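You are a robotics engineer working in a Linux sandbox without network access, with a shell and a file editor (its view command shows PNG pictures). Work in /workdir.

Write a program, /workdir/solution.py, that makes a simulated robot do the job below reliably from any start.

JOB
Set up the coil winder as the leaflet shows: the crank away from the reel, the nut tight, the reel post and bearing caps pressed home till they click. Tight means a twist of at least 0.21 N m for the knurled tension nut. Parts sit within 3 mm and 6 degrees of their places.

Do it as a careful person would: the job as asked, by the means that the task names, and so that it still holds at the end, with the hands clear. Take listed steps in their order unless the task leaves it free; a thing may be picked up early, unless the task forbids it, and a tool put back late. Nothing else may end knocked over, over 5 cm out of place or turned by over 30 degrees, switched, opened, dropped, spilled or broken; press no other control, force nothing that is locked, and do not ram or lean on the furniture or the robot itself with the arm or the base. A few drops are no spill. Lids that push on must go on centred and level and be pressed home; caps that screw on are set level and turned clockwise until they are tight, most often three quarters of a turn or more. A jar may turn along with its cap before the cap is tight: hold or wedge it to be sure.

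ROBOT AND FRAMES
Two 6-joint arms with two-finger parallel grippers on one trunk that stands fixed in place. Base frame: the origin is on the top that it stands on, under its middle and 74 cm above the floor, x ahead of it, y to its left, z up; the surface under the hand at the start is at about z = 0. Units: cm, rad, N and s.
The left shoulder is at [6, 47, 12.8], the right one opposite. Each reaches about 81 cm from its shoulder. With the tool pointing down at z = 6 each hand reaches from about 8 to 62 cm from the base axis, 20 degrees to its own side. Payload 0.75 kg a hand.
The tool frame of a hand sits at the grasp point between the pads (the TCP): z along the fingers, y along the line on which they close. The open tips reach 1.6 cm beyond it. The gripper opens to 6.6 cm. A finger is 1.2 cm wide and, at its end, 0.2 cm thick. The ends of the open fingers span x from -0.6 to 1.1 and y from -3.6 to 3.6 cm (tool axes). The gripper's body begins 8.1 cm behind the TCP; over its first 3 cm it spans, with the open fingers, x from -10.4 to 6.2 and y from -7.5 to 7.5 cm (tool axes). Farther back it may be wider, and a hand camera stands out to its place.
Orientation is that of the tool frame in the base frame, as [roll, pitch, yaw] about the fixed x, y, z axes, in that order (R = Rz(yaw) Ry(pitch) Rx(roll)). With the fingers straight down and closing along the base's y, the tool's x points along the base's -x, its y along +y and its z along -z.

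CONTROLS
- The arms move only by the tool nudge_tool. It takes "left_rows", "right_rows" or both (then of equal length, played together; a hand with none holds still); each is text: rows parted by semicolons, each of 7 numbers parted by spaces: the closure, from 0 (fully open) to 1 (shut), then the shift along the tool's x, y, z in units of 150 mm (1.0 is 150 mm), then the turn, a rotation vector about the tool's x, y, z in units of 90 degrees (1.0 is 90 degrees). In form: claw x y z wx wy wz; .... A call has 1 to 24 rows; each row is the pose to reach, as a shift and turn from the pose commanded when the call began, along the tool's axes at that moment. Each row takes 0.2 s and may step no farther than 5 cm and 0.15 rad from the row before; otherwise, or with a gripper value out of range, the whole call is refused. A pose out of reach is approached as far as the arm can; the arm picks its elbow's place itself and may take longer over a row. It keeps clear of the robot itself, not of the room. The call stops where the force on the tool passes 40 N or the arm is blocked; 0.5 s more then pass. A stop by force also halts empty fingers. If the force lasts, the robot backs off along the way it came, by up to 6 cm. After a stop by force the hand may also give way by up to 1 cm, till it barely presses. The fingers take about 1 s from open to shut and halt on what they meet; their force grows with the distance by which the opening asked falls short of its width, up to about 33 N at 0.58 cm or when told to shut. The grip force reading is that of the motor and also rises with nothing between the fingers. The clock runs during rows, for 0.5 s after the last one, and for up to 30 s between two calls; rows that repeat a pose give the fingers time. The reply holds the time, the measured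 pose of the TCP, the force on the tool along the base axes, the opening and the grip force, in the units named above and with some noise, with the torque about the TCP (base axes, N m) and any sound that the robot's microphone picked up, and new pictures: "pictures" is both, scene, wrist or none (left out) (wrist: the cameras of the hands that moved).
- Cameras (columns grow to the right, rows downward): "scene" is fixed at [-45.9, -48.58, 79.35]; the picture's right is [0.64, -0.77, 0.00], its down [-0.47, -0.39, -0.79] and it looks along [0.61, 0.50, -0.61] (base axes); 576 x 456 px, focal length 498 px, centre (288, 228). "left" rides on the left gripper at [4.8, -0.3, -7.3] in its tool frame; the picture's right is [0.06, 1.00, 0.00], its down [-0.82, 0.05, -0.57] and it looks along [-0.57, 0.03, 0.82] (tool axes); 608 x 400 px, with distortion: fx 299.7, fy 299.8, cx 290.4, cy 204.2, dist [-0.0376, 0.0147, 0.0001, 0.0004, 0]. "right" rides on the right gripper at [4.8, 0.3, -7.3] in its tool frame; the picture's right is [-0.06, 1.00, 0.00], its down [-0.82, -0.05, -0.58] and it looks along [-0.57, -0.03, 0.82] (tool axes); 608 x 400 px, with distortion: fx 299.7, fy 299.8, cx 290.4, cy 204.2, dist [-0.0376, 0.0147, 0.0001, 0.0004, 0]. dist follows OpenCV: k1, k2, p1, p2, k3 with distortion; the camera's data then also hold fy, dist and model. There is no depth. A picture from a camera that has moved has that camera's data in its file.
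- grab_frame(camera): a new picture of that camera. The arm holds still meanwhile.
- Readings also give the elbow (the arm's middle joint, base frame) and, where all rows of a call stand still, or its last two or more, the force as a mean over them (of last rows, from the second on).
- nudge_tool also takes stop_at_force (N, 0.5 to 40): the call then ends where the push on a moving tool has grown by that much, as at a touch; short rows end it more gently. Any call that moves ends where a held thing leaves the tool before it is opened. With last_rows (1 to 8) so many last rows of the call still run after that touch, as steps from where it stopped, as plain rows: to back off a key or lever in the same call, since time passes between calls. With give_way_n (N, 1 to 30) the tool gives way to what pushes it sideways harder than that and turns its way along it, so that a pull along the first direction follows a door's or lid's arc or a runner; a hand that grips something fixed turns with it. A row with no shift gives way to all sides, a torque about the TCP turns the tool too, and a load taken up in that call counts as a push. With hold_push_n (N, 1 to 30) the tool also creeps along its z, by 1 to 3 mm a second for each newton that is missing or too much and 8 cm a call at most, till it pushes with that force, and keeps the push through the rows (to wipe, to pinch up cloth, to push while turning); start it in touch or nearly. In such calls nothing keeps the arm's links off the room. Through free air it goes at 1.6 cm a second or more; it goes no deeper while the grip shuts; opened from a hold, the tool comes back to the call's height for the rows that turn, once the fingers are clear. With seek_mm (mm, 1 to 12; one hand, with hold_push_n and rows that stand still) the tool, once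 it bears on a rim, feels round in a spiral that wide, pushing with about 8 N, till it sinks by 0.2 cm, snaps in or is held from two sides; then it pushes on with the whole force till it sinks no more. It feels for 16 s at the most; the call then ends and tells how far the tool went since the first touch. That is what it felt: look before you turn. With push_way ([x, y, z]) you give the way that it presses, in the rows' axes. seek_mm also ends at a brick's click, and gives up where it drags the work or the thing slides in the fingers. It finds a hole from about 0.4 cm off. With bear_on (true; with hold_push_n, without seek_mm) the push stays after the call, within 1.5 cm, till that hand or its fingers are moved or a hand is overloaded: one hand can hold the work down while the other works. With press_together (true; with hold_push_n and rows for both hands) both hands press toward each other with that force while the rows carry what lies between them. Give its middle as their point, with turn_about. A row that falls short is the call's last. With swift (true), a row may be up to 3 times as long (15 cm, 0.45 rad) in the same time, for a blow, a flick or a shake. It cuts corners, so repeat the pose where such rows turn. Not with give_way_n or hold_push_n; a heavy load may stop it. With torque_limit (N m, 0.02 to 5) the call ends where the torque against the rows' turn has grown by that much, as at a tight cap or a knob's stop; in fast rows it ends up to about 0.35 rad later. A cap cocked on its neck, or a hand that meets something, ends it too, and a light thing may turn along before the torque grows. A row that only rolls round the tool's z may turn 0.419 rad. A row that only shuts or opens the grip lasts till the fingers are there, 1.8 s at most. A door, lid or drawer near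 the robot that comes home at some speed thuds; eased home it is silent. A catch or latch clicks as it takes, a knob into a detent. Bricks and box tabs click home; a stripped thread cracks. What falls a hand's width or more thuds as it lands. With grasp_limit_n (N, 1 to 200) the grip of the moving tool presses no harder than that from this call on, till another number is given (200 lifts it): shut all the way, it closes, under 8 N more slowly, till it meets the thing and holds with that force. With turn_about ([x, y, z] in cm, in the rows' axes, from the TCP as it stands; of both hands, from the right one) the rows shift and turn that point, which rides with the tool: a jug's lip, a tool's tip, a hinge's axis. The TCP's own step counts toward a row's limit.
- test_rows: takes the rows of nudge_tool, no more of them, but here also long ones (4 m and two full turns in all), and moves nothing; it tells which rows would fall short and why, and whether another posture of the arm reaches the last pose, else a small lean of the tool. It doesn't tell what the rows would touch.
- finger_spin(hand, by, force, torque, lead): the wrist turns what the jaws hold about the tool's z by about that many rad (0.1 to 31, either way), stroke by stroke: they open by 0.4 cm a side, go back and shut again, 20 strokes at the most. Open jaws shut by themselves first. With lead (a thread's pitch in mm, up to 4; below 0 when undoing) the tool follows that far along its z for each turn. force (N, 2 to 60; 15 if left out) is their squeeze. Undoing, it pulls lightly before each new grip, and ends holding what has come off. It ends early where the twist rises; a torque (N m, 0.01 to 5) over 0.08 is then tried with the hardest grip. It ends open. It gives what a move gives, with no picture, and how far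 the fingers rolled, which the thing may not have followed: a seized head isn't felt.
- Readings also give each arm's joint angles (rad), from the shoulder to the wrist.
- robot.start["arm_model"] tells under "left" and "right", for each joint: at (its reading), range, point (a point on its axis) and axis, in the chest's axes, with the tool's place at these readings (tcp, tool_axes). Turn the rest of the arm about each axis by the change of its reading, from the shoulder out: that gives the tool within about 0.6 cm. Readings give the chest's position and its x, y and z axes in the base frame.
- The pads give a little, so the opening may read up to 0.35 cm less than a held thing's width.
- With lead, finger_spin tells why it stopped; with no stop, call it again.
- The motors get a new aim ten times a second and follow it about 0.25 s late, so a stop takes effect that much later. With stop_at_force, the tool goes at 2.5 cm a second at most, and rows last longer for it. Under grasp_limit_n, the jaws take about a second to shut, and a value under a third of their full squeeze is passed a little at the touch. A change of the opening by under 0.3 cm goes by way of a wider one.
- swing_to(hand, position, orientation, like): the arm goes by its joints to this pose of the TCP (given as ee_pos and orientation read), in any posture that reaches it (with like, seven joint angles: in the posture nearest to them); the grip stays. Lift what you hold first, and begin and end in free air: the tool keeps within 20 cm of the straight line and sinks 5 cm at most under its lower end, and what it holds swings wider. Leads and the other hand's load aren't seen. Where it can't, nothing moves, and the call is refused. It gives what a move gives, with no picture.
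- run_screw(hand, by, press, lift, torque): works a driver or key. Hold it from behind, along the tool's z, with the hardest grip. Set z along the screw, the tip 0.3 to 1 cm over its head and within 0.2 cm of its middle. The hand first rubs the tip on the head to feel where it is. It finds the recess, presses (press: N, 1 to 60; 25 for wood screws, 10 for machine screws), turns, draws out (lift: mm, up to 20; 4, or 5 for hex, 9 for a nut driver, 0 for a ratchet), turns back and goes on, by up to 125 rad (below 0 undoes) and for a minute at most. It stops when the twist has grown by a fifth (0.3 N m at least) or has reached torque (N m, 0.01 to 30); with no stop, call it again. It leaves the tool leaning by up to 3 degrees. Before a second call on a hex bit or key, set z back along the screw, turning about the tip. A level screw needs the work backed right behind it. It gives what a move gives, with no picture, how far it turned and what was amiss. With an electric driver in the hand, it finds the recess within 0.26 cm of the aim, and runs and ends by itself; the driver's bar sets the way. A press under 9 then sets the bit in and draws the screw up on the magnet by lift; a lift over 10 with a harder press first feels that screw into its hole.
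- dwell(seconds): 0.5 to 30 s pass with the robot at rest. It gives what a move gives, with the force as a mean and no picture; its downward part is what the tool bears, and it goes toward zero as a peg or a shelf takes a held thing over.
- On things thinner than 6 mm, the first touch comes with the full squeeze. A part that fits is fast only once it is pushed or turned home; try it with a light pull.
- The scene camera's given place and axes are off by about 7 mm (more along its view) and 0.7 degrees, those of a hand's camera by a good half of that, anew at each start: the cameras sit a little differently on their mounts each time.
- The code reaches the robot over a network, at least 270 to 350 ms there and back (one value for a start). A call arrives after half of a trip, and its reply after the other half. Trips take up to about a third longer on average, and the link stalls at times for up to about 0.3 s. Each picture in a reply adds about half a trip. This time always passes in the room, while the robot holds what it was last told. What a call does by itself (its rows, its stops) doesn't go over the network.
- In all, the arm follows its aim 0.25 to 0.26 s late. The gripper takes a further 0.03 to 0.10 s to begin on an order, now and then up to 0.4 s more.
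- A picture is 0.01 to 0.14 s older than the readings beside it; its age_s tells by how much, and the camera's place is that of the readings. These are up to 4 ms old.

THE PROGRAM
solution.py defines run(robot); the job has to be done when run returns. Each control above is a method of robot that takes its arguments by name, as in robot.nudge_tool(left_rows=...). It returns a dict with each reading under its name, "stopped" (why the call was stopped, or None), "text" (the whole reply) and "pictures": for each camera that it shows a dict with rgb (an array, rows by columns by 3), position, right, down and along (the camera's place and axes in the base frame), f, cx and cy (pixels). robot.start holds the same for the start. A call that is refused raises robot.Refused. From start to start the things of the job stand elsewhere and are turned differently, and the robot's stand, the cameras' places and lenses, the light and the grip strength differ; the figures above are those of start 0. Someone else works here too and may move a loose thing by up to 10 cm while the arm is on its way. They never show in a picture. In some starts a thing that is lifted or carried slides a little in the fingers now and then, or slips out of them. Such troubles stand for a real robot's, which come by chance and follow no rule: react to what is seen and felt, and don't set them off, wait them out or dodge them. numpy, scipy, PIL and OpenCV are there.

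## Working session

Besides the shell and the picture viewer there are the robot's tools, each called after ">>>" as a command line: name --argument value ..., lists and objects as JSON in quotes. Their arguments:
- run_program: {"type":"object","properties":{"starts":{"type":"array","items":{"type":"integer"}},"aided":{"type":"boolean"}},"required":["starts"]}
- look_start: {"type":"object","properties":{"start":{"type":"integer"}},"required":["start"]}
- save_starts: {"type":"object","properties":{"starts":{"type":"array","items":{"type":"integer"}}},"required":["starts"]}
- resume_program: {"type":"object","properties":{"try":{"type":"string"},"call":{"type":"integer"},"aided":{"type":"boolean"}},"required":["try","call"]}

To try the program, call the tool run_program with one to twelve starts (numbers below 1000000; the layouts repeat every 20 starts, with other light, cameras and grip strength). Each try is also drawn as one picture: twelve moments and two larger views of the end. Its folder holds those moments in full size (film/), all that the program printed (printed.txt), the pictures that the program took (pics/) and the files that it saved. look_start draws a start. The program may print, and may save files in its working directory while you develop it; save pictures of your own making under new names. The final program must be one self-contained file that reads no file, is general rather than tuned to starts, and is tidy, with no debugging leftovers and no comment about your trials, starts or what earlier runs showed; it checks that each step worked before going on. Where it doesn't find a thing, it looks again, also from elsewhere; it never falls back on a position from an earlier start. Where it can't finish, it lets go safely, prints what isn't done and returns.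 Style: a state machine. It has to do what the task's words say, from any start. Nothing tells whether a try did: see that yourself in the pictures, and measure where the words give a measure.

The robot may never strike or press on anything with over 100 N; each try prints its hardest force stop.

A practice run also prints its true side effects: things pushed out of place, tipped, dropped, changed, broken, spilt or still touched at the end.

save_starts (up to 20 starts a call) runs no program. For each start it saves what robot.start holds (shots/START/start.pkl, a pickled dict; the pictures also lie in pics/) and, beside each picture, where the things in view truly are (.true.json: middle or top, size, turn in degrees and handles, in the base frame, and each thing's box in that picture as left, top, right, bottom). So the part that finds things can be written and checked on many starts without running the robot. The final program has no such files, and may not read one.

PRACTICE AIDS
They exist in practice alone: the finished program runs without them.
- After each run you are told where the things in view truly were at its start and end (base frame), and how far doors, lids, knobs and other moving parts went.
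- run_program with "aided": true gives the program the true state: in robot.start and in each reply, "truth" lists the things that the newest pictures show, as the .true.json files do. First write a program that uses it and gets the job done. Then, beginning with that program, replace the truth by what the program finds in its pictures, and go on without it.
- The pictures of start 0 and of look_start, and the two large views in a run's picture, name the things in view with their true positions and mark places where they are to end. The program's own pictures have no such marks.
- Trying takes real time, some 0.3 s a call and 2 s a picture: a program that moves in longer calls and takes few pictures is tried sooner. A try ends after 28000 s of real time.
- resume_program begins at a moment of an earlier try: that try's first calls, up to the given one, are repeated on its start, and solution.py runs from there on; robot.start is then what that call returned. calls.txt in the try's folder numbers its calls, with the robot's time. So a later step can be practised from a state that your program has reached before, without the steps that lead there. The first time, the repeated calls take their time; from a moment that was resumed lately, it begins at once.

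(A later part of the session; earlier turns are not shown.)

```bash
cd /workdir && wc -l src/* && cat src/f_arm.py
```

```text
  109 src/a_geometry.py
  206 src/b_camera.py
   69 src/c_plate.py
   96 src/d1_solids.py
  109 src/d2_parts.py
  152 src/e_model.py
  198 src/f_arm.py
  142 src/g_bench.py
  169 src/h_plan.py
  201 src/i_find.py
  167 src/j_crew.py
  384 src/k_job.py
 2002 total


# ---------------------------------------------------------------------------------- moving an arm

PAD = np.array([0.38, 0.0, 1.0])
EMPTY = 0.7
TRIED, REFUSED = 1.0, 5.0


class Setback(Exception):
    """A step did not go as it should."""


class Arm:
    """Moves one hand by true poses, making up for the sag and the friction of its joints."""
    ROW_SHIFT, ROW_TURN, ROWS = 4.6, 0.14, 24
    STIFFNESS = np.array([4300, 26500, 22700, 7800, 3700, 1040])

    def __init__(self, robot, name):
        self.robot, self.name, self.side = robot, name, 1 if name == "left" else -1
        self.model = ArmModel(robot.start, name)
        self.lens = Lens(robot.start["pictures"][name])
        self.opening_asked, self.bias, self.clicks = FULL_OPENING, np.zeros(6), 0
        self.wood, self.aim_known = None, False
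        self.load = self.gripped = self.held = None
        self.shunned = []
        self.parking = Pose([30, 42 * self.side, 24], TOOL_DOWN)
        self.read(robot.start)
        self.goal, self.aim = self.q, pose_of(robot.start, name)

    def read(self, reply):
        self.reply = reply
        angles = np.array(reply[self.name + "_joint angles"])[self.model.joints]
        self.q = self.model.solve(pose_of(reply, self.name), angles)
        self.opening = reply[self.name + "_width"]
        heard = reply.get("heard") or ""
        self.clicks += heard.count("snap") + heard.count("click") - heard.count("pop")

    @property
    def tool(self):
        return self.model.tool(self.q)

    @property
    def twist_felt(self):
        """The torque (N m) against a clockwise turn of the wrist."""
        return -pose_of(self.reply, self.name).R[:, 2] @ self.reply[self.name + "_moment"]

    def joints_for(self, pose):
        q = self.model.joints_for(pose)
        if np.isnan(q).any():
            raise Setback(f"a pose is out of the {self.name} arm's reach")
        return q

    def lead(self, q, travel):
        """How far the motors must be aimed beyond joint angles q to get there by `travel`."""
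        reach = norm(self.model.chain(q)[1][..., 4, :2] - self.model.shoulder[:2])[..., None]
        sag = np.array([0, 6.3, -7.3, 0, 0, 0]) - reach * [0, 0.55, 0, 0, 0, 0]
        friction = np.array([1.3, 1.5, 6.0, 2.5, 2.6, 1.7]) + reach * [0, 0.18, 0, 0, 0, 0]
        return (sag + friction * np.clip(travel / 0.003, -1, 1)) / 1000 + self.bias

    def dislike(self, tools):
        """The cost of tool poses for being like those that have been tried or refused."""
        return sum(weight * np.exp(-norm(tools.minus(pose) / np.repeat([1.5, 15 * DEG], 3)) ** 2)
                   for pose, weight in self.shunned)

    def rows_to(self, aims):
        """The argument that tells the robot to lead the motors' aim through these poses."""
        closure = float(np.clip(1 - self.opening_asked / FULL_OPENING, 0, 1))
        steps = (self.aim.inv() @ aims).minus(Pose()) / np.repeat([15, math.pi / 2], 3)
        return {self.name + "_rows": ";".join(" ".join(f"{v:.6f}" for v in (closure, *step)) for step in steps)}

    def allows(self, path):
        """Asks the robot whether it would go through rows of joint angles."""
        path = path[::-(len(path) // self.ROWS + 1)][::-1]
        aims = self.model.chain(path + self.lead(path, np.diff(path, axis=0, prepend=[self.q])))[0]
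        return "fall short" not in self.robot.test_rows(**self.rows_to(aims))["text"]

    def send(self, aims, picture=False, **options):
        """Leads the motors' aim through these poses, in as many rows and calls as it takes."""
        rows, turn = [], self.ROW_TURN * (3 if options.get("swift") else 1)
        for before, after in zip([self.aim] + aims, aims):
            step = after.minus(before)
            count = int(max(norm(step[:3]) / self.ROW_SHIFT, norm(step[3:]) / turn)) + 1
            rows += [before.moved(step * (k + 1) / count) for k in range(count)]
        while rows:
            batch, rows = Pose.stack(rows[:self.ROWS]), rows[self.ROWS:]
            pictures = "wrist" if picture and not rows else "none"
            self.read(self.robot.nudge_tool(pictures=pictures, **self.rows_to(batch), **options))
            self.aim = batch[-1]
            if self.reply["stopped"] or "out of reach" in self.reply["text"]:
                self.shunned.append((self.model.tool(self.goal), REFUSED))
                self.goal, self.aim, self.aim_known = self.q, pose_of(self.reply, self.name), False
                raise Setback(f"the {self.name} arm stopped: {self.reply['stopped'] or 'out of reach'}")

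    def follow(self, path, opening=None, rest=0, **options):
        """Goes through rows of joint angles and then stands still for `rest` rows."""
        path = np.atleast_2d(path)
        self.opening_asked = self.opening_asked if opening is None else opening
        aims = self.model.chain(path + self.lead(path, np.diff(path, axis=0, prepend=[self.q])))[0]
        self.goal = path[-1]
        self.send([aims[k] for k in range(len(path))] + [aims[-1]] * rest, **options)

    def rows_between(self, start, end, shift=3.5):
        poses = self.model.chain(np.linspace(start, end, 13))[0]
        steps = poses[1:].minus(poses[:-1])
        count = int(12 * max(norm(steps[:, :3]).max() / shift, norm(steps[:, 3:]).max() / 0.125)) + 1
        return np.linspace(start, end, count + 1)[1:]

    def line(self, pose, step=2.0, **options):
        """Goes straight to a pose, `step` cm a row."""
        start = self.model.tool(self.goal)
        way = pose.minus(start)
        count = int(max(norm(way[:3]) / step, norm(way[3:]) / 0.1)) + 1
        self.follow(self.joints_for(start.moved(np.linspace(0, way, count + 1)[1:])), **options)

    def give(self):
        """How far each joint's aim must be led for the fingers to press down with one newton."""
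        tool, points, axes = self.model.chain(self.q + self.model.errors[:6])
        return -np.cross(axes, tool(PAD) - points)[:, 2] / self.STIFFNESS

    def press(self, force, **options):
        """Presses down where the hand is, free of side forces."""
        self.follow(self.q + np.outer([0.5, 1, 1], force * self.give()), **options)

    def wiggle(self, force, size):
        """Presses down while the hand makes a small circle and turns to and fro, which frees a part that binds."""
        steps = np.zeros((17, 6))
        steps[:8, :3] = circle(size, count=8)
        steps[8:, 5] = 0.35 * size * np.sin(np.linspace(0, 2 * math.pi, 9))
        poses = (self.tool @ Pose(PAD)).moved(steps) @ Pose(-PAD)
        self.follow(self.joints_for(poses) + force * self.give())
        self.press(force)

    def twist(self, torque):
        """Turns the wrist clockwise in small steps till it meets this torque (N m); gives the torque felt twice."""
        felt, followed, start = [0.0, self.twist_felt], 0.0, self.q[5]
        while sorted(felt)[-2] < torque and len(felt) < 50 and abs(self.q[5]) < self.model.limits[5, 1] - 0.15:
            if abs(self.q[5] - start) > (0.1 if max(felt[-2:]) < 0.3 * torque else 0.5):
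                break
            step = np.clip(100 * (1.1 * torque - felt[-1]) / self.STIFFNESS[5] + 0.7 * followed, 0.002, 0.05)
            before = self.q[5]
            self.follow(self.goal - self.side * step * np.eye(6)[5], rest=2)
            followed = self.side * (before - self.q[5])
            felt.append(self.twist_felt)
            note(" twist", followed * 1000, (self.q[5] - self.goal[5]) * 1000, self.twist_felt, self.opening)  #dev
        return sorted(felt)[-2]

    def rise(self, height):
        """Goes straight up by a height, or as far as the arm reaches."""
        poses = self.model.tool(self.goal).moved(np.linspace(0, height, 21)[:, None] * np.eye(6)[2])
        reached = np.cumprod(~np.isnan(self.model.joints_for(poses)[:, 0])).sum()
        if reached:
            self.line(poses[reached - 1], step=1.0)

    def settle(self, pose, heights=(0.9, 0.55, 0.25, 0)):
        """Comes down on a pose in short steps, each making up for the error of the one before."""
        for height in heights:
            self.line(pose + height * Z)
            self.learn()

    def sink(self, pose, force, free_below=0.0):
        """Lowers the hand toward a pose, and beyond, till it bears on something; gives the height left."""
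        force = max(force, 0.3 / (self.give() ** 2 @ self.STIFFNESS))
        height, stalls = self.tool.p[2] - pose.p[2], 0
        while stalls < 2 and height > -0.8:
            if stalls:
                self.follow(self.joints_for(pose + (height - 0.08) * Z) + force * self.give())
            else:
                self.line(pose + (height - (0.85 if 1 < height < free_below else 0.3)) * Z, step=0.4)
            height, before = self.tool.p[2] - pose.p[2], height
            stalls = stalls + 1 if before - height < 0.08 else 0
        return height

    def learn(self):
        """Takes part of the error left by a move in free air into the next ones."""
        self.bias = np.clip(self.bias + 0.5 * (self.goal - self.q), -0.04, 0.04)

    def grip(self, opening, **options):
        """Moves the fingers alone."""
        self.opening_asked = opening
        self.send([self.aim] * 2, **options)

    def grips(self, width):
        return -0.45 < self.opening - width < 0.15

    def swing(self, q):
        """Goes to joint angles by an absolute order, after which the motors' aim is known again."""
        self.goal, self.bias, self.aim_known = q, np.zeros(6), True
        self.aim = self.model.chain(q + self.lead(q, 0 * q))[0]
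        like = np.zeros(7)
        like[self.model.joints] = q
        self.read(self.robot.swing_to(hand=self.name, position=self.aim.p.tolist(), like=like.tolist(),
                                      orientation=Rotation.from_matrix(self.aim.R).as_euler("xyz").tolist()))

    def look(self):
        if self.name not in (self.reply.get("pictures") or {}):
            self.send([self.aim], picture=True)
        return View(self, self.reply["pictures"].pop(self.name)["rgb"], self.q, self.opening)
```

```bash
cd /workdir && cat src/h_plan.py src/g_bench.py
```

```text
# ---------------------------------------------------------------------------------- planning a move

LEANS = np.add.outer([0, 90, 180, 270], [0, 10, -10, 20, -20, 35, -35, 45]).ravel() * DEG
EASY_MOVE, EXTRA_MOVE = 3.0, 2.5
LIFT = 4.0
SIGHT = rot(-25 * DEG * Y) @ Z


@dataclass
class Move:
    """Takes a part from `source` to `target`, with the tool at `hold` in the part's frame."""
    part: Part
    arm: Arm
    source: Pose
    hold: Pose
    width: float
    opening: float
    cost: float
    target: Pose = None
    to_seat: bool = False


def cheapest(moves):
    return min(filter(None, moves), key=lambda move: move.cost, default=None)


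def workable(tools, slant=5.5 * DEG):
    """Which tool poses point down enough and close along a level line."""
    return (tools.R[..., 2, 2] < -math.cos(57 * DEG)) & (abs(tools.R[..., 2, 1]) < slant)


def hand_costs(bench, arm, tools, opening, lift, skip=()):
    """How awkward each tool pose is, counting the way up from it; infinite where it is impossible."""
    spheres = hand_spheres(opening)
    low, high = arm.model.joints_for(tools), arm.model.joints_for(tools + lift * Z)
    low[np.isnan(high)] = high[np.isnan(low)] = np.nan
    gap = np.minimum(bench.clearance(arm, low, spheres, skip), bench.clearance(arm, high, spheres, skip))
    stretch = norm(tools.p + lift * Z - HAND_LENGTH * tools.R[..., 2] - arm.model.shoulder)
    roll = np.maximum(abs(low[:, 5]), abs(high[:, 5]))
    bend = np.minimum(low[:, 4], high[:, 4])
    cost = 4 * np.exp(-gap / 0.3) - 0.2 * gap + 0.2 * np.maximum(stretch - 55, 0)
    cost += 0.05 * roll + 2 * np.maximum(0.6 - bend, 0) + np.maximum(abs(low[:, 3]) - 1, 0) + arm.dislike(tools)
    possible = (gap > 0) & (stretch < WRIST_REACH - 0.9) & (roll < 2.85) & (bend > 0.3) & (abs(low[:, 3]) < 1.7)
    return np.where(possible, cost, np.inf)


def lean_costs(tools):
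    return 1.5 * np.arccos(np.clip(-tools.R[..., 2, 2], -1, 1)) + 8 * abs(tools.R[..., 2, 1])


def holds(kind, pose):
    """Ways to pinch a part: the poses that it may be taken to have, the tool's pose for each, and the width."""
    poses = pose @ kind.turnings
    if kind.reversible and abs(pose.R[2, 2]) < 0.99:
        poses = Pose.stack([*poses, *(poses @ Pose(kind.solid.height * Z, rot(math.pi * X)))])
    floor = pose(kind.solid.corners)[:, 2].min()
    for (height, direction, width), lean in itertools.product(kind.pinches, LEANS):
        axes = rot((direction - math.pi / 2) * Z) @ rot(lean * Y) @ TOOL_DOWN
        hold, spheres = Pose(height * Z - axes @ PAD, axes), hand_spheres(width)
        sources, body = poses[workable(poses @ hold, 25 * DEG if kind.turns == 2 else 5.5 * DEG)], spheres[:, 3] > 1
        if len(sources.p) and (kind.solid.distance(hold(spheres[body, :3])) > spheres[body, 3] + 0.5).all():
            tools = sources @ hold
            lowest = placed(tools, spheres[:12])[..., 2].min(-1, keepdims=True)
            yield sources, tools + np.maximum(floor + 0.13 - lowest, 0) * Z, width


def pickups(bench, arms, part, pose, skip=()):
    """The best way to take a part from a pose for each arm, pinch and lean, cheapest first."""
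    moves = []
    for (sources, tools, width), arm in itertools.product(holds(part.kind, pose), arms):
        openings = np.minimum(width + np.array([1.6, 0.7]), FULL_OPENING)
        costs = lean_costs(tools) + [hand_costs(bench, arm, tools, opening, LIFT, [part, *skip]) + penalty
                                     for opening, penalty in zip(openings, (0, 0.7))]
        tight, k = np.unravel_index(costs.argmin(), costs.shape)
        if costs.min() < np.inf:
            moves.append(Move(part, arm, sources[k], sources[k].inv() @ tools[k], width, openings[tight], costs.min()))
    return sorted(moves, key=lambda move: move.cost)


def deliver(bench, moves, places, lift):
    """The cheapest of the pickups completed by one of the places, or None."""
    best = None
    for move in moves:
        if best and move.cost - 0.6 > best.cost:
            break
        targets = places[workable(places @ move.hold)]
        tools = targets @ move.hold
        costs = move.cost + lean_costs(tools) + hand_costs(
            bench, move.arm, tools, min(move.width + 0.9, FULL_OPENING), lift, [move.part])
        if costs.min(initial=np.inf) < (best.cost if best else np.inf):
            best = replace(move, cost=costs.min(), target=targets[costs.argmin()])
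    return best


def free_spots(bench, part, up):
    """Level places between the arms, well apart and best first, with room for a part to rest."""
    radius = norm(part.kind.resting(up, (0, 0, 0))(part.kind.solid.corners)[:, :2]).max()
    spots = bench.floor(floor_grid(((8, -30), (41, 31)), 1.5).reshape(-1, 3))
    rims = bench.floor(spots[:, None] + circle(radius + 1.5, count=12))
    holes = bench.pose([(*hole, 0) for hole in (POST_SOCKET, *PIN_HOLES, *UPRIGHT_SOCKETS)])
    room = np.minimum(bench.clutter.distance(spots), norm(spots[:, None] - holes).min(1) - 0.5)
    for piece, pose in bench.obstacles([part]):
        room = np.where(spots[:, 2] < pose(piece.corners)[:, 2].max() - 0.2,
                        np.minimum(room, piece.distance(pose.inv()(spots + 0.4 * Z))), room)
    good = (room > radius + 1.5) & (rims[..., 2] == spots[:, 2:]).all(1)
    order = np.argsort(0.25 * norm(spots[:, :2] - [19, 0]) - np.minimum(room - radius, 4))
    chosen = []
    for spot in spots[order[good[order]]]:
        if all(norm(spot - other) > 7 for other in chosen):
            chosen.append(spot)
    return chosen[:7]


def set_downs(bench, moves, part, ways=None):
    """Moves that put a part on a free spot, in so many of its ways to rest, upright first."""
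    turnings = even_turns(36 if part.kind.turns > 2 else 2)
    for up in part.kind.ups[:ways] if moves else ():
        for spot in free_spots(bench, part, up):
            for yaws in np.arange(0, 360, 20).reshape(1 if up is Z else 6, -1) * DEG:
                places = Pose.stack([part.kind.resting(up, spot, yaw) for yaw in yaws])[:, None] @ turnings
                move = deliver(bench, moves, places, LIFT)
                if move:
                    yield move


def plan(bench, arms, part, step):
    """The next move toward a step's seat: straight there, to a free spot first, or a neighbour out of the way."""
    seat, lift = bench.pose @ step.seat @ part.kind.turnings, step.depth + 2
    moves = pickups(bench, arms, part, part.pose)
    best = deliver(bench, moves, seat, lift)
    best = best and replace(best, to_seat=True)
    roundabout = []
    for count, first in enumerate(set_downs(bench, moves, part)):
        if best and best.cost < EASY_MOVE + 0.8 * count:
            break
        second = deliver(bench, pickups(bench, arms, part, first.target), seat, lift)
        roundabout.append(first)
        best = cheapest([best, second and replace(first, cost=first.cost + EXTRA_MOVE + second.cost)])
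    for first in sorted(roundabout, key=lambda move: move.cost + 5 * move.target.tilt):
        if not best and next(set_downs(bench, pickups(bench, arms, part, first.target), part, 1), None):
            best = replace(first, cost=30)
    for other in sorted(bench.parts, key=lambda other: norm(other.middle - part.middle))[1:4]:
        if not best and not other.fitted and len(pickups(bench, arms, part, part.pose, [other])) > len(moves):
            best = cheapest(itertools.islice(set_downs(bench, pickups(bench, arms, other, other.pose), other), 4))
            best = best and replace(best, cost=50)
    return best


def viewpoints(bench, arms, point, distance, slant, count, attainable):
    """An arm, and tool poses from which its camera sees a point from different sides."""
    sides = np.arange(0, 360, 15) * DEG
    axes = rot(sides[:, None] * Z) @ TOOL_DOWN @ rot((25 * DEG - slant) * Y)
    options = []
    for arm in arms:
        tools = Pose(point - axes @ (arm.model.mount.p + distance * SIGHT), axes)
        costs, chosen, total = hand_costs(bench, arm, tools, FULL_OPENING, 1), [], 0
        while len(chosen) < count and costs.min() < 1.5 + len(chosen):
            k = costs.argmin()
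            if attainable(arm, tools[k]):
                chosen.append(k)
                total += costs[k] - 10
                apart = abs(wrap(sides - sides[k]))
                costs = costs + np.where(apart < 0.6, np.inf, np.maximum(1.5 - apart, 0))
            costs[k] = np.inf
        chosen.sort(key=lambda k: arm.joints_for(tools[k])[5])
        options.append((total, arm, [tools[k] for k in chosen]))
    return min(options, key=lambda option: option[0])[1:]


# ----------------------------------------------------------------------- keeping clear of things

PLATE_BODY = block(PLATE_HALF, -PLATE_TOP, 0)
# The empty rack and the mandrel's cradle, in the frame of the plate that they are screwed down with.
RACK = block((5.0, 7.3), -PLATE_TOP, -0.55, (7.55, 25.5))
CRADLE = [block((1.8, 6.4), -PLATE_TOP, -1.9, (6.0, -25.5))]
CRADLE += [block((1.8, 0.7), -PLATE_TOP, 0.9, (6.0, y)) for y in (-19.8, -31.2)]
IN_CRADLE = Pose([6.0, -25.5, 0.6], rot(90 * DEG * X))
# The robot's camera mast: its foot, and the pole that leans back from it.
MAST = [(turned((5.2, 0), (5.2, 11)), Pose()), (turned((3.6, 0), (3.6, 52)), Pose([0, 0, 8], rot(-18 * DEG * Y)))]
ARM_FOOT = [turned((10.6, 0), (10.6, 2.2)), turned((7.0, 0), (7.0, 17))]
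# The room round a shoulder that the robot itself keeps the hand out of.
GUARDED = turned((9.4, -13), (9.4, -5.4))


def hand_spheres(opening):
    """Spheres (x, y, z, radius) that cover the hand, with a margin, in the tool's frame."""
    spheres = []
    for back in (0, 0.4, 0.8, 1.3, 1.9, 2.6, 3.4, 4.3, 5.3, 6.6, 8.2):
        spread, radius = min(back, 6.6), 0.06 + 0.07 * back
        for x in np.linspace(-0.15 - 0.39 * spread, 0.92 + 0.28 * spread, 3):
            for y in (radius, 0.2 + 0.42 * spread):
                spheres += [(x, side * (opening / 2 + y), 1.6 - back, radius) for side in (-1, 1)]
    spheres += [(x, y, -9.5, 2.2) for x in (-2.3, 1.2) for y in np.linspace(-6.6, 6.6, 7)]
    spheres += [(x, y, -12.2, 3.2) for x in (-6, -10) for y in (-1, 1)]
    spheres += [(4.8, 0, -7.6, 2.4), (3, 0, -8.5, 1.5), (0, 0, -13, 4.5), (0, 0, -17, 4.8), (0, 0, -20, 4.8)]
    return np.array(spheres)


def part_spheres(solid):
    points = np.vstack([piece.corners[::3 if piece.is_round else 1] for piece in solid.pieces])
    return np.c_[np.vstack([points, (points + solid.middle) / 2]), np.full(2 * len(points), 0.1)]


def placed(poses, spheres):
    """Centres of spheres as carried by each of the poses."""
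    return spheres[:, :3] @ np.swapaxes(poses.R, -1, -2) + poses.p[..., None, :]


class Bench:
    """What is known to be on the bench."""

    def __init__(self, arms):
        self.pose, self.clutter, self.parts, self.phantoms = None, Clutter(), [], []
        self.others = MAST + [(piece, Pose(arm.model.shoulder * [1, 1, 0])) for arm in arms for piece in ARM_FOOT]

    def missing(self):
        return [kind for kind in KINDS if sum(part.kind is kind for part in self.parts) < kind.count]

    def loose(self):
        return [part for part in self.parts if not part.fitted]

    def obstacles(self, skip):
        fixed = [(piece, self.pose) for piece in [PLATE_BODY, RACK] + CRADLE] if self.pose else []
        return self.others + fixed + [(piece, part.pose) for part in self.parts if part not in skip
                                      for piece in part.kind.solid.pieces]

    def floor(self, points):
        """The points on the bench top, the plate or the rack that lie under these."""
        local, height = self.pose.inv()(points), 0
        for piece in (PLATE_BODY, RACK):
            over = (abs(local - piece.middle) < piece.half)[..., :2].all(-1)
            height = np.where(over, 2 * piece.half[2], height)
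        return points * [1, 1, 0] + height[..., None] * Z

    def gap(self, centres, radii, skip=(), enough=3.0):
        """For each set of spheres its least distance from anything but the bench top, up to `enough`."""
        least = np.where((centres[..., 2] < radii).any(-1), -1.0, enough)
        low, high = centres.min((0, 1)), centres.max((0, 1))
        for piece, pose in self.obstacles(skip):
            corners, margin = pose(piece.corners), enough + radii.max()
            if (corners.min(0) < high + margin).all() and (corners.max(0) > low - margin).all():
                near = (centres[..., 2] - radii).min(0) < corners[:, 2].max() + enough
                distances = piece.distance(pose.inv()(centres[:, near])) - radii[near]
                least = np.minimum(least, distances.min(-1, initial=enough))
        return least

    def clearance(self, arm, q, spheres, skip=()):
        """The gap round an arm and its hand at each row of joint angles; negative where a row is NaN."""
        result, good = np.full(len(q), -9.0), ~np.isnan(q).any(-1)
        if good.any():
            model = arm.model
            _, joints, axes = model.chain(q[good] + model.errors[:6])
            elbow, wrist = joints[:, 2], joints[:, 4]
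            heel = elbow - 5 * unit(np.cross(axes[:, 2], elbow - model.shoulder))
            links = np.stack([heel] + [elbow + (wrist - elbow) * share for share in np.arange(0, 1, 0.17)], 1)
            centres = np.concatenate([placed(model.tool(q[good]), spheres), links], 1)
            radii = np.r_[spheres[:, 3], 2.2, 5.5, 5, 4.5, 4, 4, 4]
            guard = GUARDED.distance(placed(model.chain(q[good])[0], spheres) - model.shoulder) - spheres[:, 3]
            result[good] = np.min([self.gap(centres, radii, skip), (self.clutter.distance(centres) - radii).min(-1),
                                   (0.4 * guard + 0.1 * guard * abs(guard)).min(-1)], 0)
        return result

    def hider(self, subject):
        """A test for which points of `subject` the other things hide from a view."""
        def hidden(points, view):
            eye, inward = view.pose.p, self.pose.inv()
            result = np.any([piece.hides(inward(points + 0.02 * Z), inward(eye))
                             for piece in (PLATE_BODY, RACK)], 0)
            rays = unit(points - eye)
            for part in self.parts:
                close = norm(np.cross(rays, part.middle - eye)) < part.kind.solid.radius
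                if part is not subject and close.any():
                    result[close] |= part.hides(points[close], eye)
            return result
        return hidden


def raised(arm, q, height, farthest):
    """Joint angles with the hand lifted to a height and drawn in, or pushed out, to suit it."""
    model = arm.model
    tool, points, _ = model.chain(q + model.errors[:6])
    wrist = points[4] - model.shoulder
    rise = wrist[2] + max(0, height - tool.p[2])
    out = np.clip(norm(wrist[:2]), 29, min(farthest, math.sqrt(max((WRIST_REACH - 2) ** 2 - rise ** 2, 900))))
    bend = math.acos(min(1, math.hypot(out, rise) / ARM_LENGTH))
    shoulder, elbow = np.array([math.atan2(out, rise) - bend - 0.2, 2 * bend + 0.2]) - model.errors[1:3]
    pitch = np.clip(q[[1, 2, 4]].sum() - shoulder - elbow, 0.4, model.limits[4, 1] - 0.1)
    return np.array([q[0], shoulder, elbow, q[3], pitch, q[5]])


def route(bench, arm, start, goal, spheres, skip=()):
    """Rows of joint angles that take the hand from `start` to `goal` clear of everything; none if there is no way."""
    ends, best = np.array([start, goal]), (-1.0, [])
    room = bench.clearance(arm, ends, spheres, skip)
    above = arm.model.joints_for(arm.model.tool(ends) + 6 * Z)
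    above = np.where(np.isnan(above), ends, above)
    detours = [[]] + [[first, raised(arm, first, *over), raised(arm, last, *over), last] for first, last in (ends, above)
                      for over in ((13, 60), (18, 60), (24, 60), (24, 40), (30, 32))]
    for detour in detours:
        legs = [(a, b) for a, b in itertools.pairwise([start, *detour, goal]) if b is goal or (a != b).any()]
        fine = np.vstack([arm.rows_between(a, b, 1.5) for a, b in legs])
        along = np.cumsum(norm(np.diff(fine, axis=0, prepend=[start]) * [40, 40, 30, 20, 20, 4]))
        wanted = np.minimum(1.5, np.minimum(room[0] + 0.15 * along, room[1] + 0.15 * (along[-1] - along)) - 0.2)
        spare = (bench.clearance(arm, fine, spheres, skip) - wanted).min()
        if spare > best[0]:
            best = spare, [row for a, b in legs for row in arm.rows_between(a, b)]
        if spare >= 0:
            break
    return best[1]
```

```bash
cd /workdir && cat src/k_job.py
```

```text
# -------------------------------------------------------------------------------- the state machine

# How far a part is shifted (x, y) and its rim is turned each time that it is offered to its seat.
TAPS = [(0, 0, 0), (0, 0, 0.06), (0.05, 0.07, -0.06), (0, 0, 0), (-0.1, 0.05, -0.06), (0.03, -0.12, 0.06),
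        (0.15, 0, 0), (0, 0.17, 0.1), (-0.14, -0.12, -0.1)]
NUT_TWIST, NUT_TIGHT = 0.35, 0.28
STROKE = np.linspace(2.7, -2.2, 7)
MOST_TRIES, MOST_PLANS = 24, 25


class Job:
    """Each state is a method that does its work, checks it, and returns the next state."""

    def __init__(self, robot):
        self.crew = Crew(robot)
        self.arms, self.bench = self.crew.arms, self.crew.bench
        self.steps, self.hints = list(LEAFLET), []
        self.move = self.seat = self.foot_seen = None
        self.tries = self.taps = self.surveys = self.nut_turns = 0

    @property
    def step(self):
        return self.steps[0]

    def count_try(self):
        self.tries += 1
        return self.tries <= MOST_TRIES

    def lift_from(self, point):
        """How far the hand must rise from a point to get a part free, which is farther out of the seat."""
        at_seat = self.move and norm((point - self.bench.pose(self.step.seat.p))[:2]) < 1.5
        return self.step.depth + 2 if at_seat else LIFT

    def calibrate(self):
        """Finds the plate, calibrates both arms on it, and maps the bench."""
        if not self.count_try():
            return self.finish
        survey, sightings, plate = [], [], None
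        for arm in self.arms:
            arm.swing(arm.joints_for(arm.parking))
        for arm in self.arms:
            wide = self.crew.survey(arm, 0.3 * math.sin(2 * (self.tries - 1)))
            plate = plate or search_plate(wide)
            if plate is None:
                self.arms.reverse()
                raise Setback("the base plate was not found")
            views = self.crew.plate_views(arm, plate.p)
            if not find_mount(arm, views + wide):
                raise Setback(f"the {arm.name} camera does not show its fingers")
            survey += wide + views
            for view in views:
                view.update()
            seen = max((self.crew.plate_sightings(views, plate @ level_pose(0, 0, 0, yaw)) for yaw in (0, math.pi)), key=len)
            note("sightings", arm.name, len(seen), len(views), plate.p)  #dev
            if len(seen) < 5:
                raise Setback(f"the {arm.name} camera saw too little of the base plate")
            sightings += seen
            found = arm.model.tool(seen[0].q) @ arm.model.mount @ seen[0].pose
            plate = level_pose(*found.p[:2], PLATE_TOP, found.yaw)
        self.bench.pose = plate
        calibrate(self.arms, sightings)
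        for view in survey:
            view.update()
        self.crew.learn_wood(survey)
        self.crew.overview = survey
        self.crew.look_for_parts(survey, BENCH_AREA)
        self.bench.clutter.carve(self.bench, survey)
        note("plate", self.bench.pose.p, self.bench.pose.yaw / DEG, np.array([(s.arm.model.tool(s.q) @ s.arm.model.mount @ s.pose).minus(self.bench.pose) for s in sightings]).std(0) * MM)  #dev
        for p in self.bench.parts: note(" found", p.kind.name, p.likeness, p.middle, p.pose.tilt / DEG, truth(p))  #dev
        self.tries = 0
        return self.choose

    def choose(self):
        """Plans the next move toward the leaflet's next step."""
        if not self.steps or not self.count_try():
            return self.finish
        if any(part.kind is NUT and part.fitted for part in self.bench.parts) and self.step.kind is NUT:
            return self.reach_nut
        for part in self.bench.loose():
            if part.likeness < PLAIN and not part.examined and part in self.bench.parts:
                self.crew.examine(part)
        parts = [part for part in self.bench.loose() if part.kind is self.step.kind]
        if not parts or (self.bench.missing() and (self.hints or self.surveys < 2)):
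            return self.search
        self.hints = []
        if self.step.kind is POST and self.foot_seen is not parts[0]:
            if not self.crew.find_foot(parts[0]):
                return self.lose(parts[0])
            self.foot_seen = parts[0]
        self.move = self.next_move(parts)
        if not self.move:
            print(f"No way was found to take the {self.step.kind.name}; looking again.")
            self.bench.phantoms.append(parts[0])
            return self.lose(parts[0])
        self.move.part.pose = self.move.source
        self.move.arm.shunned.append((self.move.source @ self.move.hold, TRIED))
        m = self.move; note("== plan", m.part.kind.name, m.arm.name, m.cost, m.width, m.opening, "lean", 180 - (m.source @ m.hold).tilt / DEG, 180 - (m.target @ m.hold).tilt / DEG, m.to_seat, m.target.p)  #dev
        return self.look

    def next_move(self, parts):
        """The best of the planned moves that the hand can get to, or None."""
        for _ in range(MOST_PLANS):
            move = cheapest(plan(self.bench, self.arms, part, self.step) for part in parts)
            if not move or self.crew.attainable(move.arm, move.source @ move.hold, move.opening, LIFT):
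                return move
        return None

    def lose(self, part):
        """Takes a part off the record, to be searched for round the place where it last was."""
        note("lose", part.kind.name, part.middle)  #dev
        self.bench.parts.remove(part)
        self.hints = [(part.middle, 30, 20), (part.middle, 20, 11)]
        return self.choose

    def search(self):
        """Looks for missing parts, first round where they last were and then all over the bench."""
        likely = [(self.step.kind, self.bench.pose @ self.step.seat)]
        if self.hints:
            point, distance, reach = self.hints.pop()
            views = self.crew.views_round(self.bench.floor(point) + Z, distance, 25 * DEG, 4)
            self.crew.look_for_parts(views, around(point, reach), likely)
        else:
            self.surveys += 1
            turn = 0.4 * math.sin(2 * self.surveys)
            self.crew.overview = [view for arm in self.arms for view in self.crew.survey(arm, turn)]
            self.crew.look_for_parts(self.crew.overview, BENCH_AREA, likely)
        for p in self.bench.loose(): note(" has", p.kind.name, p.likeness, p.middle, p.pose.tilt / DEG, truth(p))  #dev
        return self.choose

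    def look(self):
        """Locates the part from just above its grip; it or its neighbours may have been moved."""
        move, part = self.move, self.move.part
        view = self.crew.view_before(move.arm, part, part.pose @ move.hold, move.opening)
        score, fit = best_fit(self.bench, part, [view], 0.5, (10, 5, 2, 2), floor_sigma(part), 0.2)
        note("look", score, fit.count, fit.pose.minus(part.pose) * MM, truth(Part(part.kind, fit.pose))); show("look " + part.kind.name, view, (part.kind.solid, fit.pose))  #dev
        if score < DOUBTFUL:
            return self.lose(part)
        before, neighbours = part.corners, self.bench.loose()
        part.pose = fit.pose
        self.crew.forget_gone([view])
        self.hints = [(other.middle, 24, 14) for other in neighbours if other not in self.bench.parts]
        if norm(part.corners - before).max() > 0.6:
            self.foot_seen = None
            return self.choose
        return self.choose if self.hints else self.pick

    def pick(self):
        """Puts the fingers round the part, sees that it is still between them, grips it and lifts it."""
        move, part, arm = self.move, self.move.part, self.move.arm
        tool = part.pose @ move.hold
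        arm.grip(move.opening)
        self.crew.travel(arm, arm.joints_for(tool + (LIFT - 0.5) * Z), rest=2)
        for height in (2.2, 1.0, 0.5, 0.2, 0):
            arm.learn()
            arm.line(tool + height * Z, picture=not height)
            if norm(arm.tool.p - tool.p - height * Z) > 0.45 + 0.1 * height:
                self.lose(part)
                raise Setback(f"the fingers did not get round the {part.kind.name}")
        view = arm.look()
        score, fit = best_fit(self.bench, part, [view], 0, (8, 3, 2), floor_sigma(part) * [0.1, 0.1, 1, 1, 1, 0.1])
        note("between", score, fit.count, fit.pose.minus(part.pose) * MM, truth(part)); show("between " + part.kind.name, view, (part.kind.solid, fit.pose))  #dev
        if score < ABSENT:
            arm.rise(LIFT)
            return self.lose(part)
        arm.grip(move.width + 0.4)
        arm.grip(0)
        note("closed", arm.opening, arm.reply[arm.name + "_grasp_force"], arm.tool.minus(tool) * MM)  #dev
        if not arm.grips(move.width):
            self.lose(part)
            raise Setback(f"the fingers did not close on the {part.kind.name}")
        planned = move.hold.inv()
        arm.held = arm.gripped = planned.moved((arm.tool.inv() @ part.pose).minus(planned) * [1, 0, 1, 0, 1, 0])
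        arm.load = part
        arm.rise(self.lift_from(part.pose.p))
        return self.carry

    def carry(self):
        """Brings the part over its place, and sees how it sits in the fingers and where the plate is."""
        move, part, arm = self.move, self.move.part, self.move.arm
        height = self.step.depth + 1.8 if move.to_seat else LIFT - 0.5
        view = self.crew.view_from(arm, move.target @ arm.held.inv() + height * Z)
        if arm.opening < EMPTY or (move.to_seat and not arm.grips(move.width)):
            raise Setback(f"the {part.kind.name} is not in the grip as it was")
        part.pose = view.tool @ arm.gripped
        note("expected", truth(part), "lean", 180 - view.tool.tilt / DEG, view.tool.R[:, 2], arm.opening)  #dev
        expected, part.pose = part.pose, in_hand(part, view)
        arm.held = view.tool.inv() @ part.pose
        if norm(part.pose.p - expected.p) > 0.5 and self.count_try():
            arm.gripped = arm.held
            return self.carry
        arm.learn()
        if not move.to_seat:
            return self.set_down
        plate = fit_shape(PLATE, self.bench.pose, [view], [0.1, 0.1, 0.002, 1e-4, 1e-4, 1e-3], (6, 3, 2),
                          self.bench.hider(None))
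        self.seat = plate.pose @ self.bench.pose.inv() @ move.target if plate.support > 0.7 else move.target
        note("plate", plate.support, plate.count, self.seat.minus(move.target) * MM)  #dev
        return self.insert

    def set_down(self):
        move, arm = self.move, self.move.arm
        tool = move.target @ arm.held.inv()
        arm.settle(tool, (1.2, 0.7))
        height = arm.sink(tool, 2)
        note("set down", height)  #dev
        self.release()
        self.foot_seen = None
        return self.choose

    def release(self):
        move, arm = self.move, self.move.arm
        arm.press(0)
        arm.grip(min(move.width + 0.8, FULL_OPENING))
        arm.load, move.part.pose = None, move.target
        arm.rise(max(LIFT, self.step.depth + 2 if move.to_seat else 0) - 0.2)

    def insert(self):
        """Offers the part to its seat and lets it slide down; where it meets the rim, it is offered anew."""
        part, arm, depth = self.move.part, self.move.arm, self.step.depth
        x, y, turn = TAPS[self.taps % len(TAPS)]
        yaw = turn / norm((part.corners - part.pose.p)[:, :2]).max()
        tool = self.seat.moved(np.array([x, y, 0, 0, 0, yaw])) @ arm.held.inv()
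        self.taps, arm.clicks = self.taps + 1, 0
        last_offer = self.taps % 3 == 0
        arm.settle(tool + (depth + 0.25) * Z)
        note("settled", arm.tool.minus(tool + (depth + 0.25) * Z) * MM)  #dev
        height = arm.sink(tool, 3, depth - 2.2)
        for force in (3, 5, 7):
            note("sunk", height, arm.tool.minus(tool) * MM, arm.reply[arm.name + "_force"], arm.clicks)  #dev
            on_rim = height > depth - 0.12
            if height < 0.25 or arm.clicks > 0 or (on_rim and (force > 3 or not last_offer)):
                break
            arm.wiggle(force, 0.08 + 0.012 * force)
            height = arm.sink(tool, force, depth - 2.2)
        if height < min(0.9, depth - 0.4) or arm.clicks > 0:
            return self.press
        arm.press(0)
        arm.rise(max(depth + 1.5 - height, 1))
        if last_offer:
            arm.shunned.append((tool, 2 * TRIED))
            raise Setback(f"the {part.kind.name} did not go into its seat")
        return self.carry

    def press(self):
        """Presses the part home, till it clicks if it is one that does."""
        arm = self.move.arm
        arm.press(7)
        for force in (11, 15, 19, 24) if self.step.clicks else ():
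            note("pressed", (arm.tool @ arm.held).minus(self.seat) * MM, arm.reply[arm.name + "_force"], arm.clicks)  #dev
            if arm.clicks > 0:
                break
            arm.wiggle(force, 0.08)
        note("pressed", (arm.tool @ arm.held).minus(self.seat) * MM, arm.reply[arm.name + "_force"], arm.clicks)  #dev
        self.release()
        return self.check

    def check(self):
        """Looks whether the part sits in its seat."""
        move, part, arm = self.move, self.move.part, self.move.arm
        views = [self.crew.view_before(arm, part, move.target @ move.hold, arm.opening_asked)]
        for more in (True, False):
            score, fit = best_fit(self.bench, part, views, 0, (10, 5, 2, 2), [0.03, 0.03, 0.5, 0.02, 0.02, 0.02])
            miss = norm(fit.pose(part.kind.solid.middle) - part.middle)
            note("check", score, fit.count, fit.pose.minus(part.pose) * MM, truth(part)); show("check " + part.kind.name, views[-1], (part.kind.solid, fit.pose))  #dev
            if score > DOUBTFUL and miss < 0.28:
                break
            if not more:
                return self.lose(part)
            views += self.crew.views_round(part.middle, 13 + part.kind.solid.radius, 45 * DEG, 2)
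        if self.step.clicks and arm.clicks < 1:
            raise Setback(f"the {part.kind.name} did not click home")
        part.fitted = True
        return self.reach_nut if part.kind is NUT else self.advance

    def nut_grips(self, turns):
        """The joint angles with which the hand grips the nut, at turns about the post."""
        nut, arm = self.move.part, self.move.arm
        way = nut.pose.p - arm.model.shoulder
        axes = rot((math.atan2(way[1], way[0]) + np.array(turns))[..., None] * Z) @ TOOL_DOWN
        return arm.joints_for(Pose(nut.pose.p + NUT.pinches[0][0] * Z - axes @ PAD, axes))

    def reach_nut(self):
        arm = self.move.arm
        above = arm.model.tool(self.nut_grips(STROKE[0])) + 3 * Z
        self.crew.park(but=arm)
        self.crew.travel(arm, arm.joints_for(above), opening=self.move.width + 1.4)
        return self.run_nut

    def run_nut(self):
        """One stroke in a light grip; where the nut begins to resist, it is tightened in the hardest grip."""
        nut, arm, tight = self.move.part, self.move.arm, False
        arm.settle(arm.model.tool(self.nut_grips(STROKE[0])), (0.4, 0))
        arm.grip(0, grasp_limit_n=12)
        for first, last in zip(STROKE, STROKE[1:]):
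            if not arm.grips(self.move.width) or norm((arm.tool(PAD) - nut.pose.p)[:2]) > 0.45:
                raise Setback("the fingers are not round the nut")
            arm.follow(self.nut_grips(np.linspace(first, last, 7)[1:]))
            self.nut_turns += (first - last) / (2 * math.pi)
            nut.pose = self.move.target + min(self.nut_turns * NUT_PITCH, NUT_TRAVEL) * -Z
            note("stroke", self.nut_turns, arm.opening, (arm.q - arm.goal)[5] * 1000, arm.twist_felt, (arm.tool(PAD) - nut.pose.p) * 10, arm.reply[arm.name + "_force"])  #dev
            overdue = last == STROKE[-1] and self.nut_turns * NUT_PITCH > NUT_TRAVEL
            if arm.twist_felt > 0.14 or overdue:
                arm.grip(0, grasp_limit_n=200)
                tight = arm.twist(NUT_TWIST) > NUT_TIGHT
                arm.look(); note("twisted", tight, truth(nut))  #dev
                break
        if tight:
            arm.press(12)
        arm.press(0)
        arm.grip(self.move.width + 1.4, grasp_limit_n=200)
        if tight:
            arm.rise(3.5)
            return self.advance
        if self.nut_turns * NUT_PITCH > 2 * NUT_TRAVEL:
            raise Setback("the nut does not get tight")
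        arm.follow(self.nut_grips(np.linspace(last, STROKE[0], 16)), swift=True, rest=1)
        return self.run_nut

    def advance(self):
        self.steps.pop(0)
        self.tries = self.taps = 0
        for arm in self.arms:
            arm.shunned = []
        return self.choose

    def recover(self):
        """Gets the hands into free air after a setback; a part that is still held is sent to a free spot."""
        if not self.count_try():
            return self.finish
        for arm in self.arms:
            if arm.load and arm.opening < EMPTY:
                arm.load.pose = arm.tool @ arm.held
                self.lose(arm.load)
                arm.load = None
            if not arm.load and self.move and arm is self.move.arm:
                arm.grip(min(max(arm.opening + 0.5, self.move.opening), FULL_OPENING), grasp_limit_n=200)
            if arm.tool.p[2] < 15:
                arm.rise(self.lift_from(arm.tool(PAD)))
            if not arm.aim_known:
                self.crew.travel(arm, arm.joints_for(arm.parking))
                arm.swing(arm.goal)
        if not self.crew.overview:
            return self.calibrate
        if not (self.move and self.move.arm.load):
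            return self.choose
        move = replace(self.move, to_seat=False)
        self.move = next(set_downs(self.bench, [move], move.part), replace(move, target=move.source))
        move.part.likeness, move.part.examined = 0.0, False
        return self.carry

    def finish(self):
        """Puts down what is still held and takes both hands clear."""
        for arm in self.arms:
            if arm.load:
                lowest = (arm.tool @ arm.held)(arm.load.kind.solid.corners)[:, 2].min()
                arm.load = None
                arm.sink(arm.tool + lowest * -Z, 2)
                arm.press(0)
                arm.grip(min(arm.opening + 1, FULL_OPENING))
                arm.rise(LIFT)
        self.crew.park()

    def report(self):
        if self.steps:
            print("Not done:", ", ".join(step.kind.name for step in self.steps))
        else:
            print("The coil winder is set up.")


def run(robot):
    job = Job(robot)
    state = job.calibrate
    job, state = resume(robot, job, state)  #dev
    while state:
        checkpoint(job, state)  #dev
        try:
            state = state()
        except (Setback, robot.Refused) as setback:
            print(f"Setback in state {state.__name__}: {setback}")
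            note("SETBACK", state.__name__, setback)  #dev
            state = None if state == job.finish else job.recover
    job.report()
```

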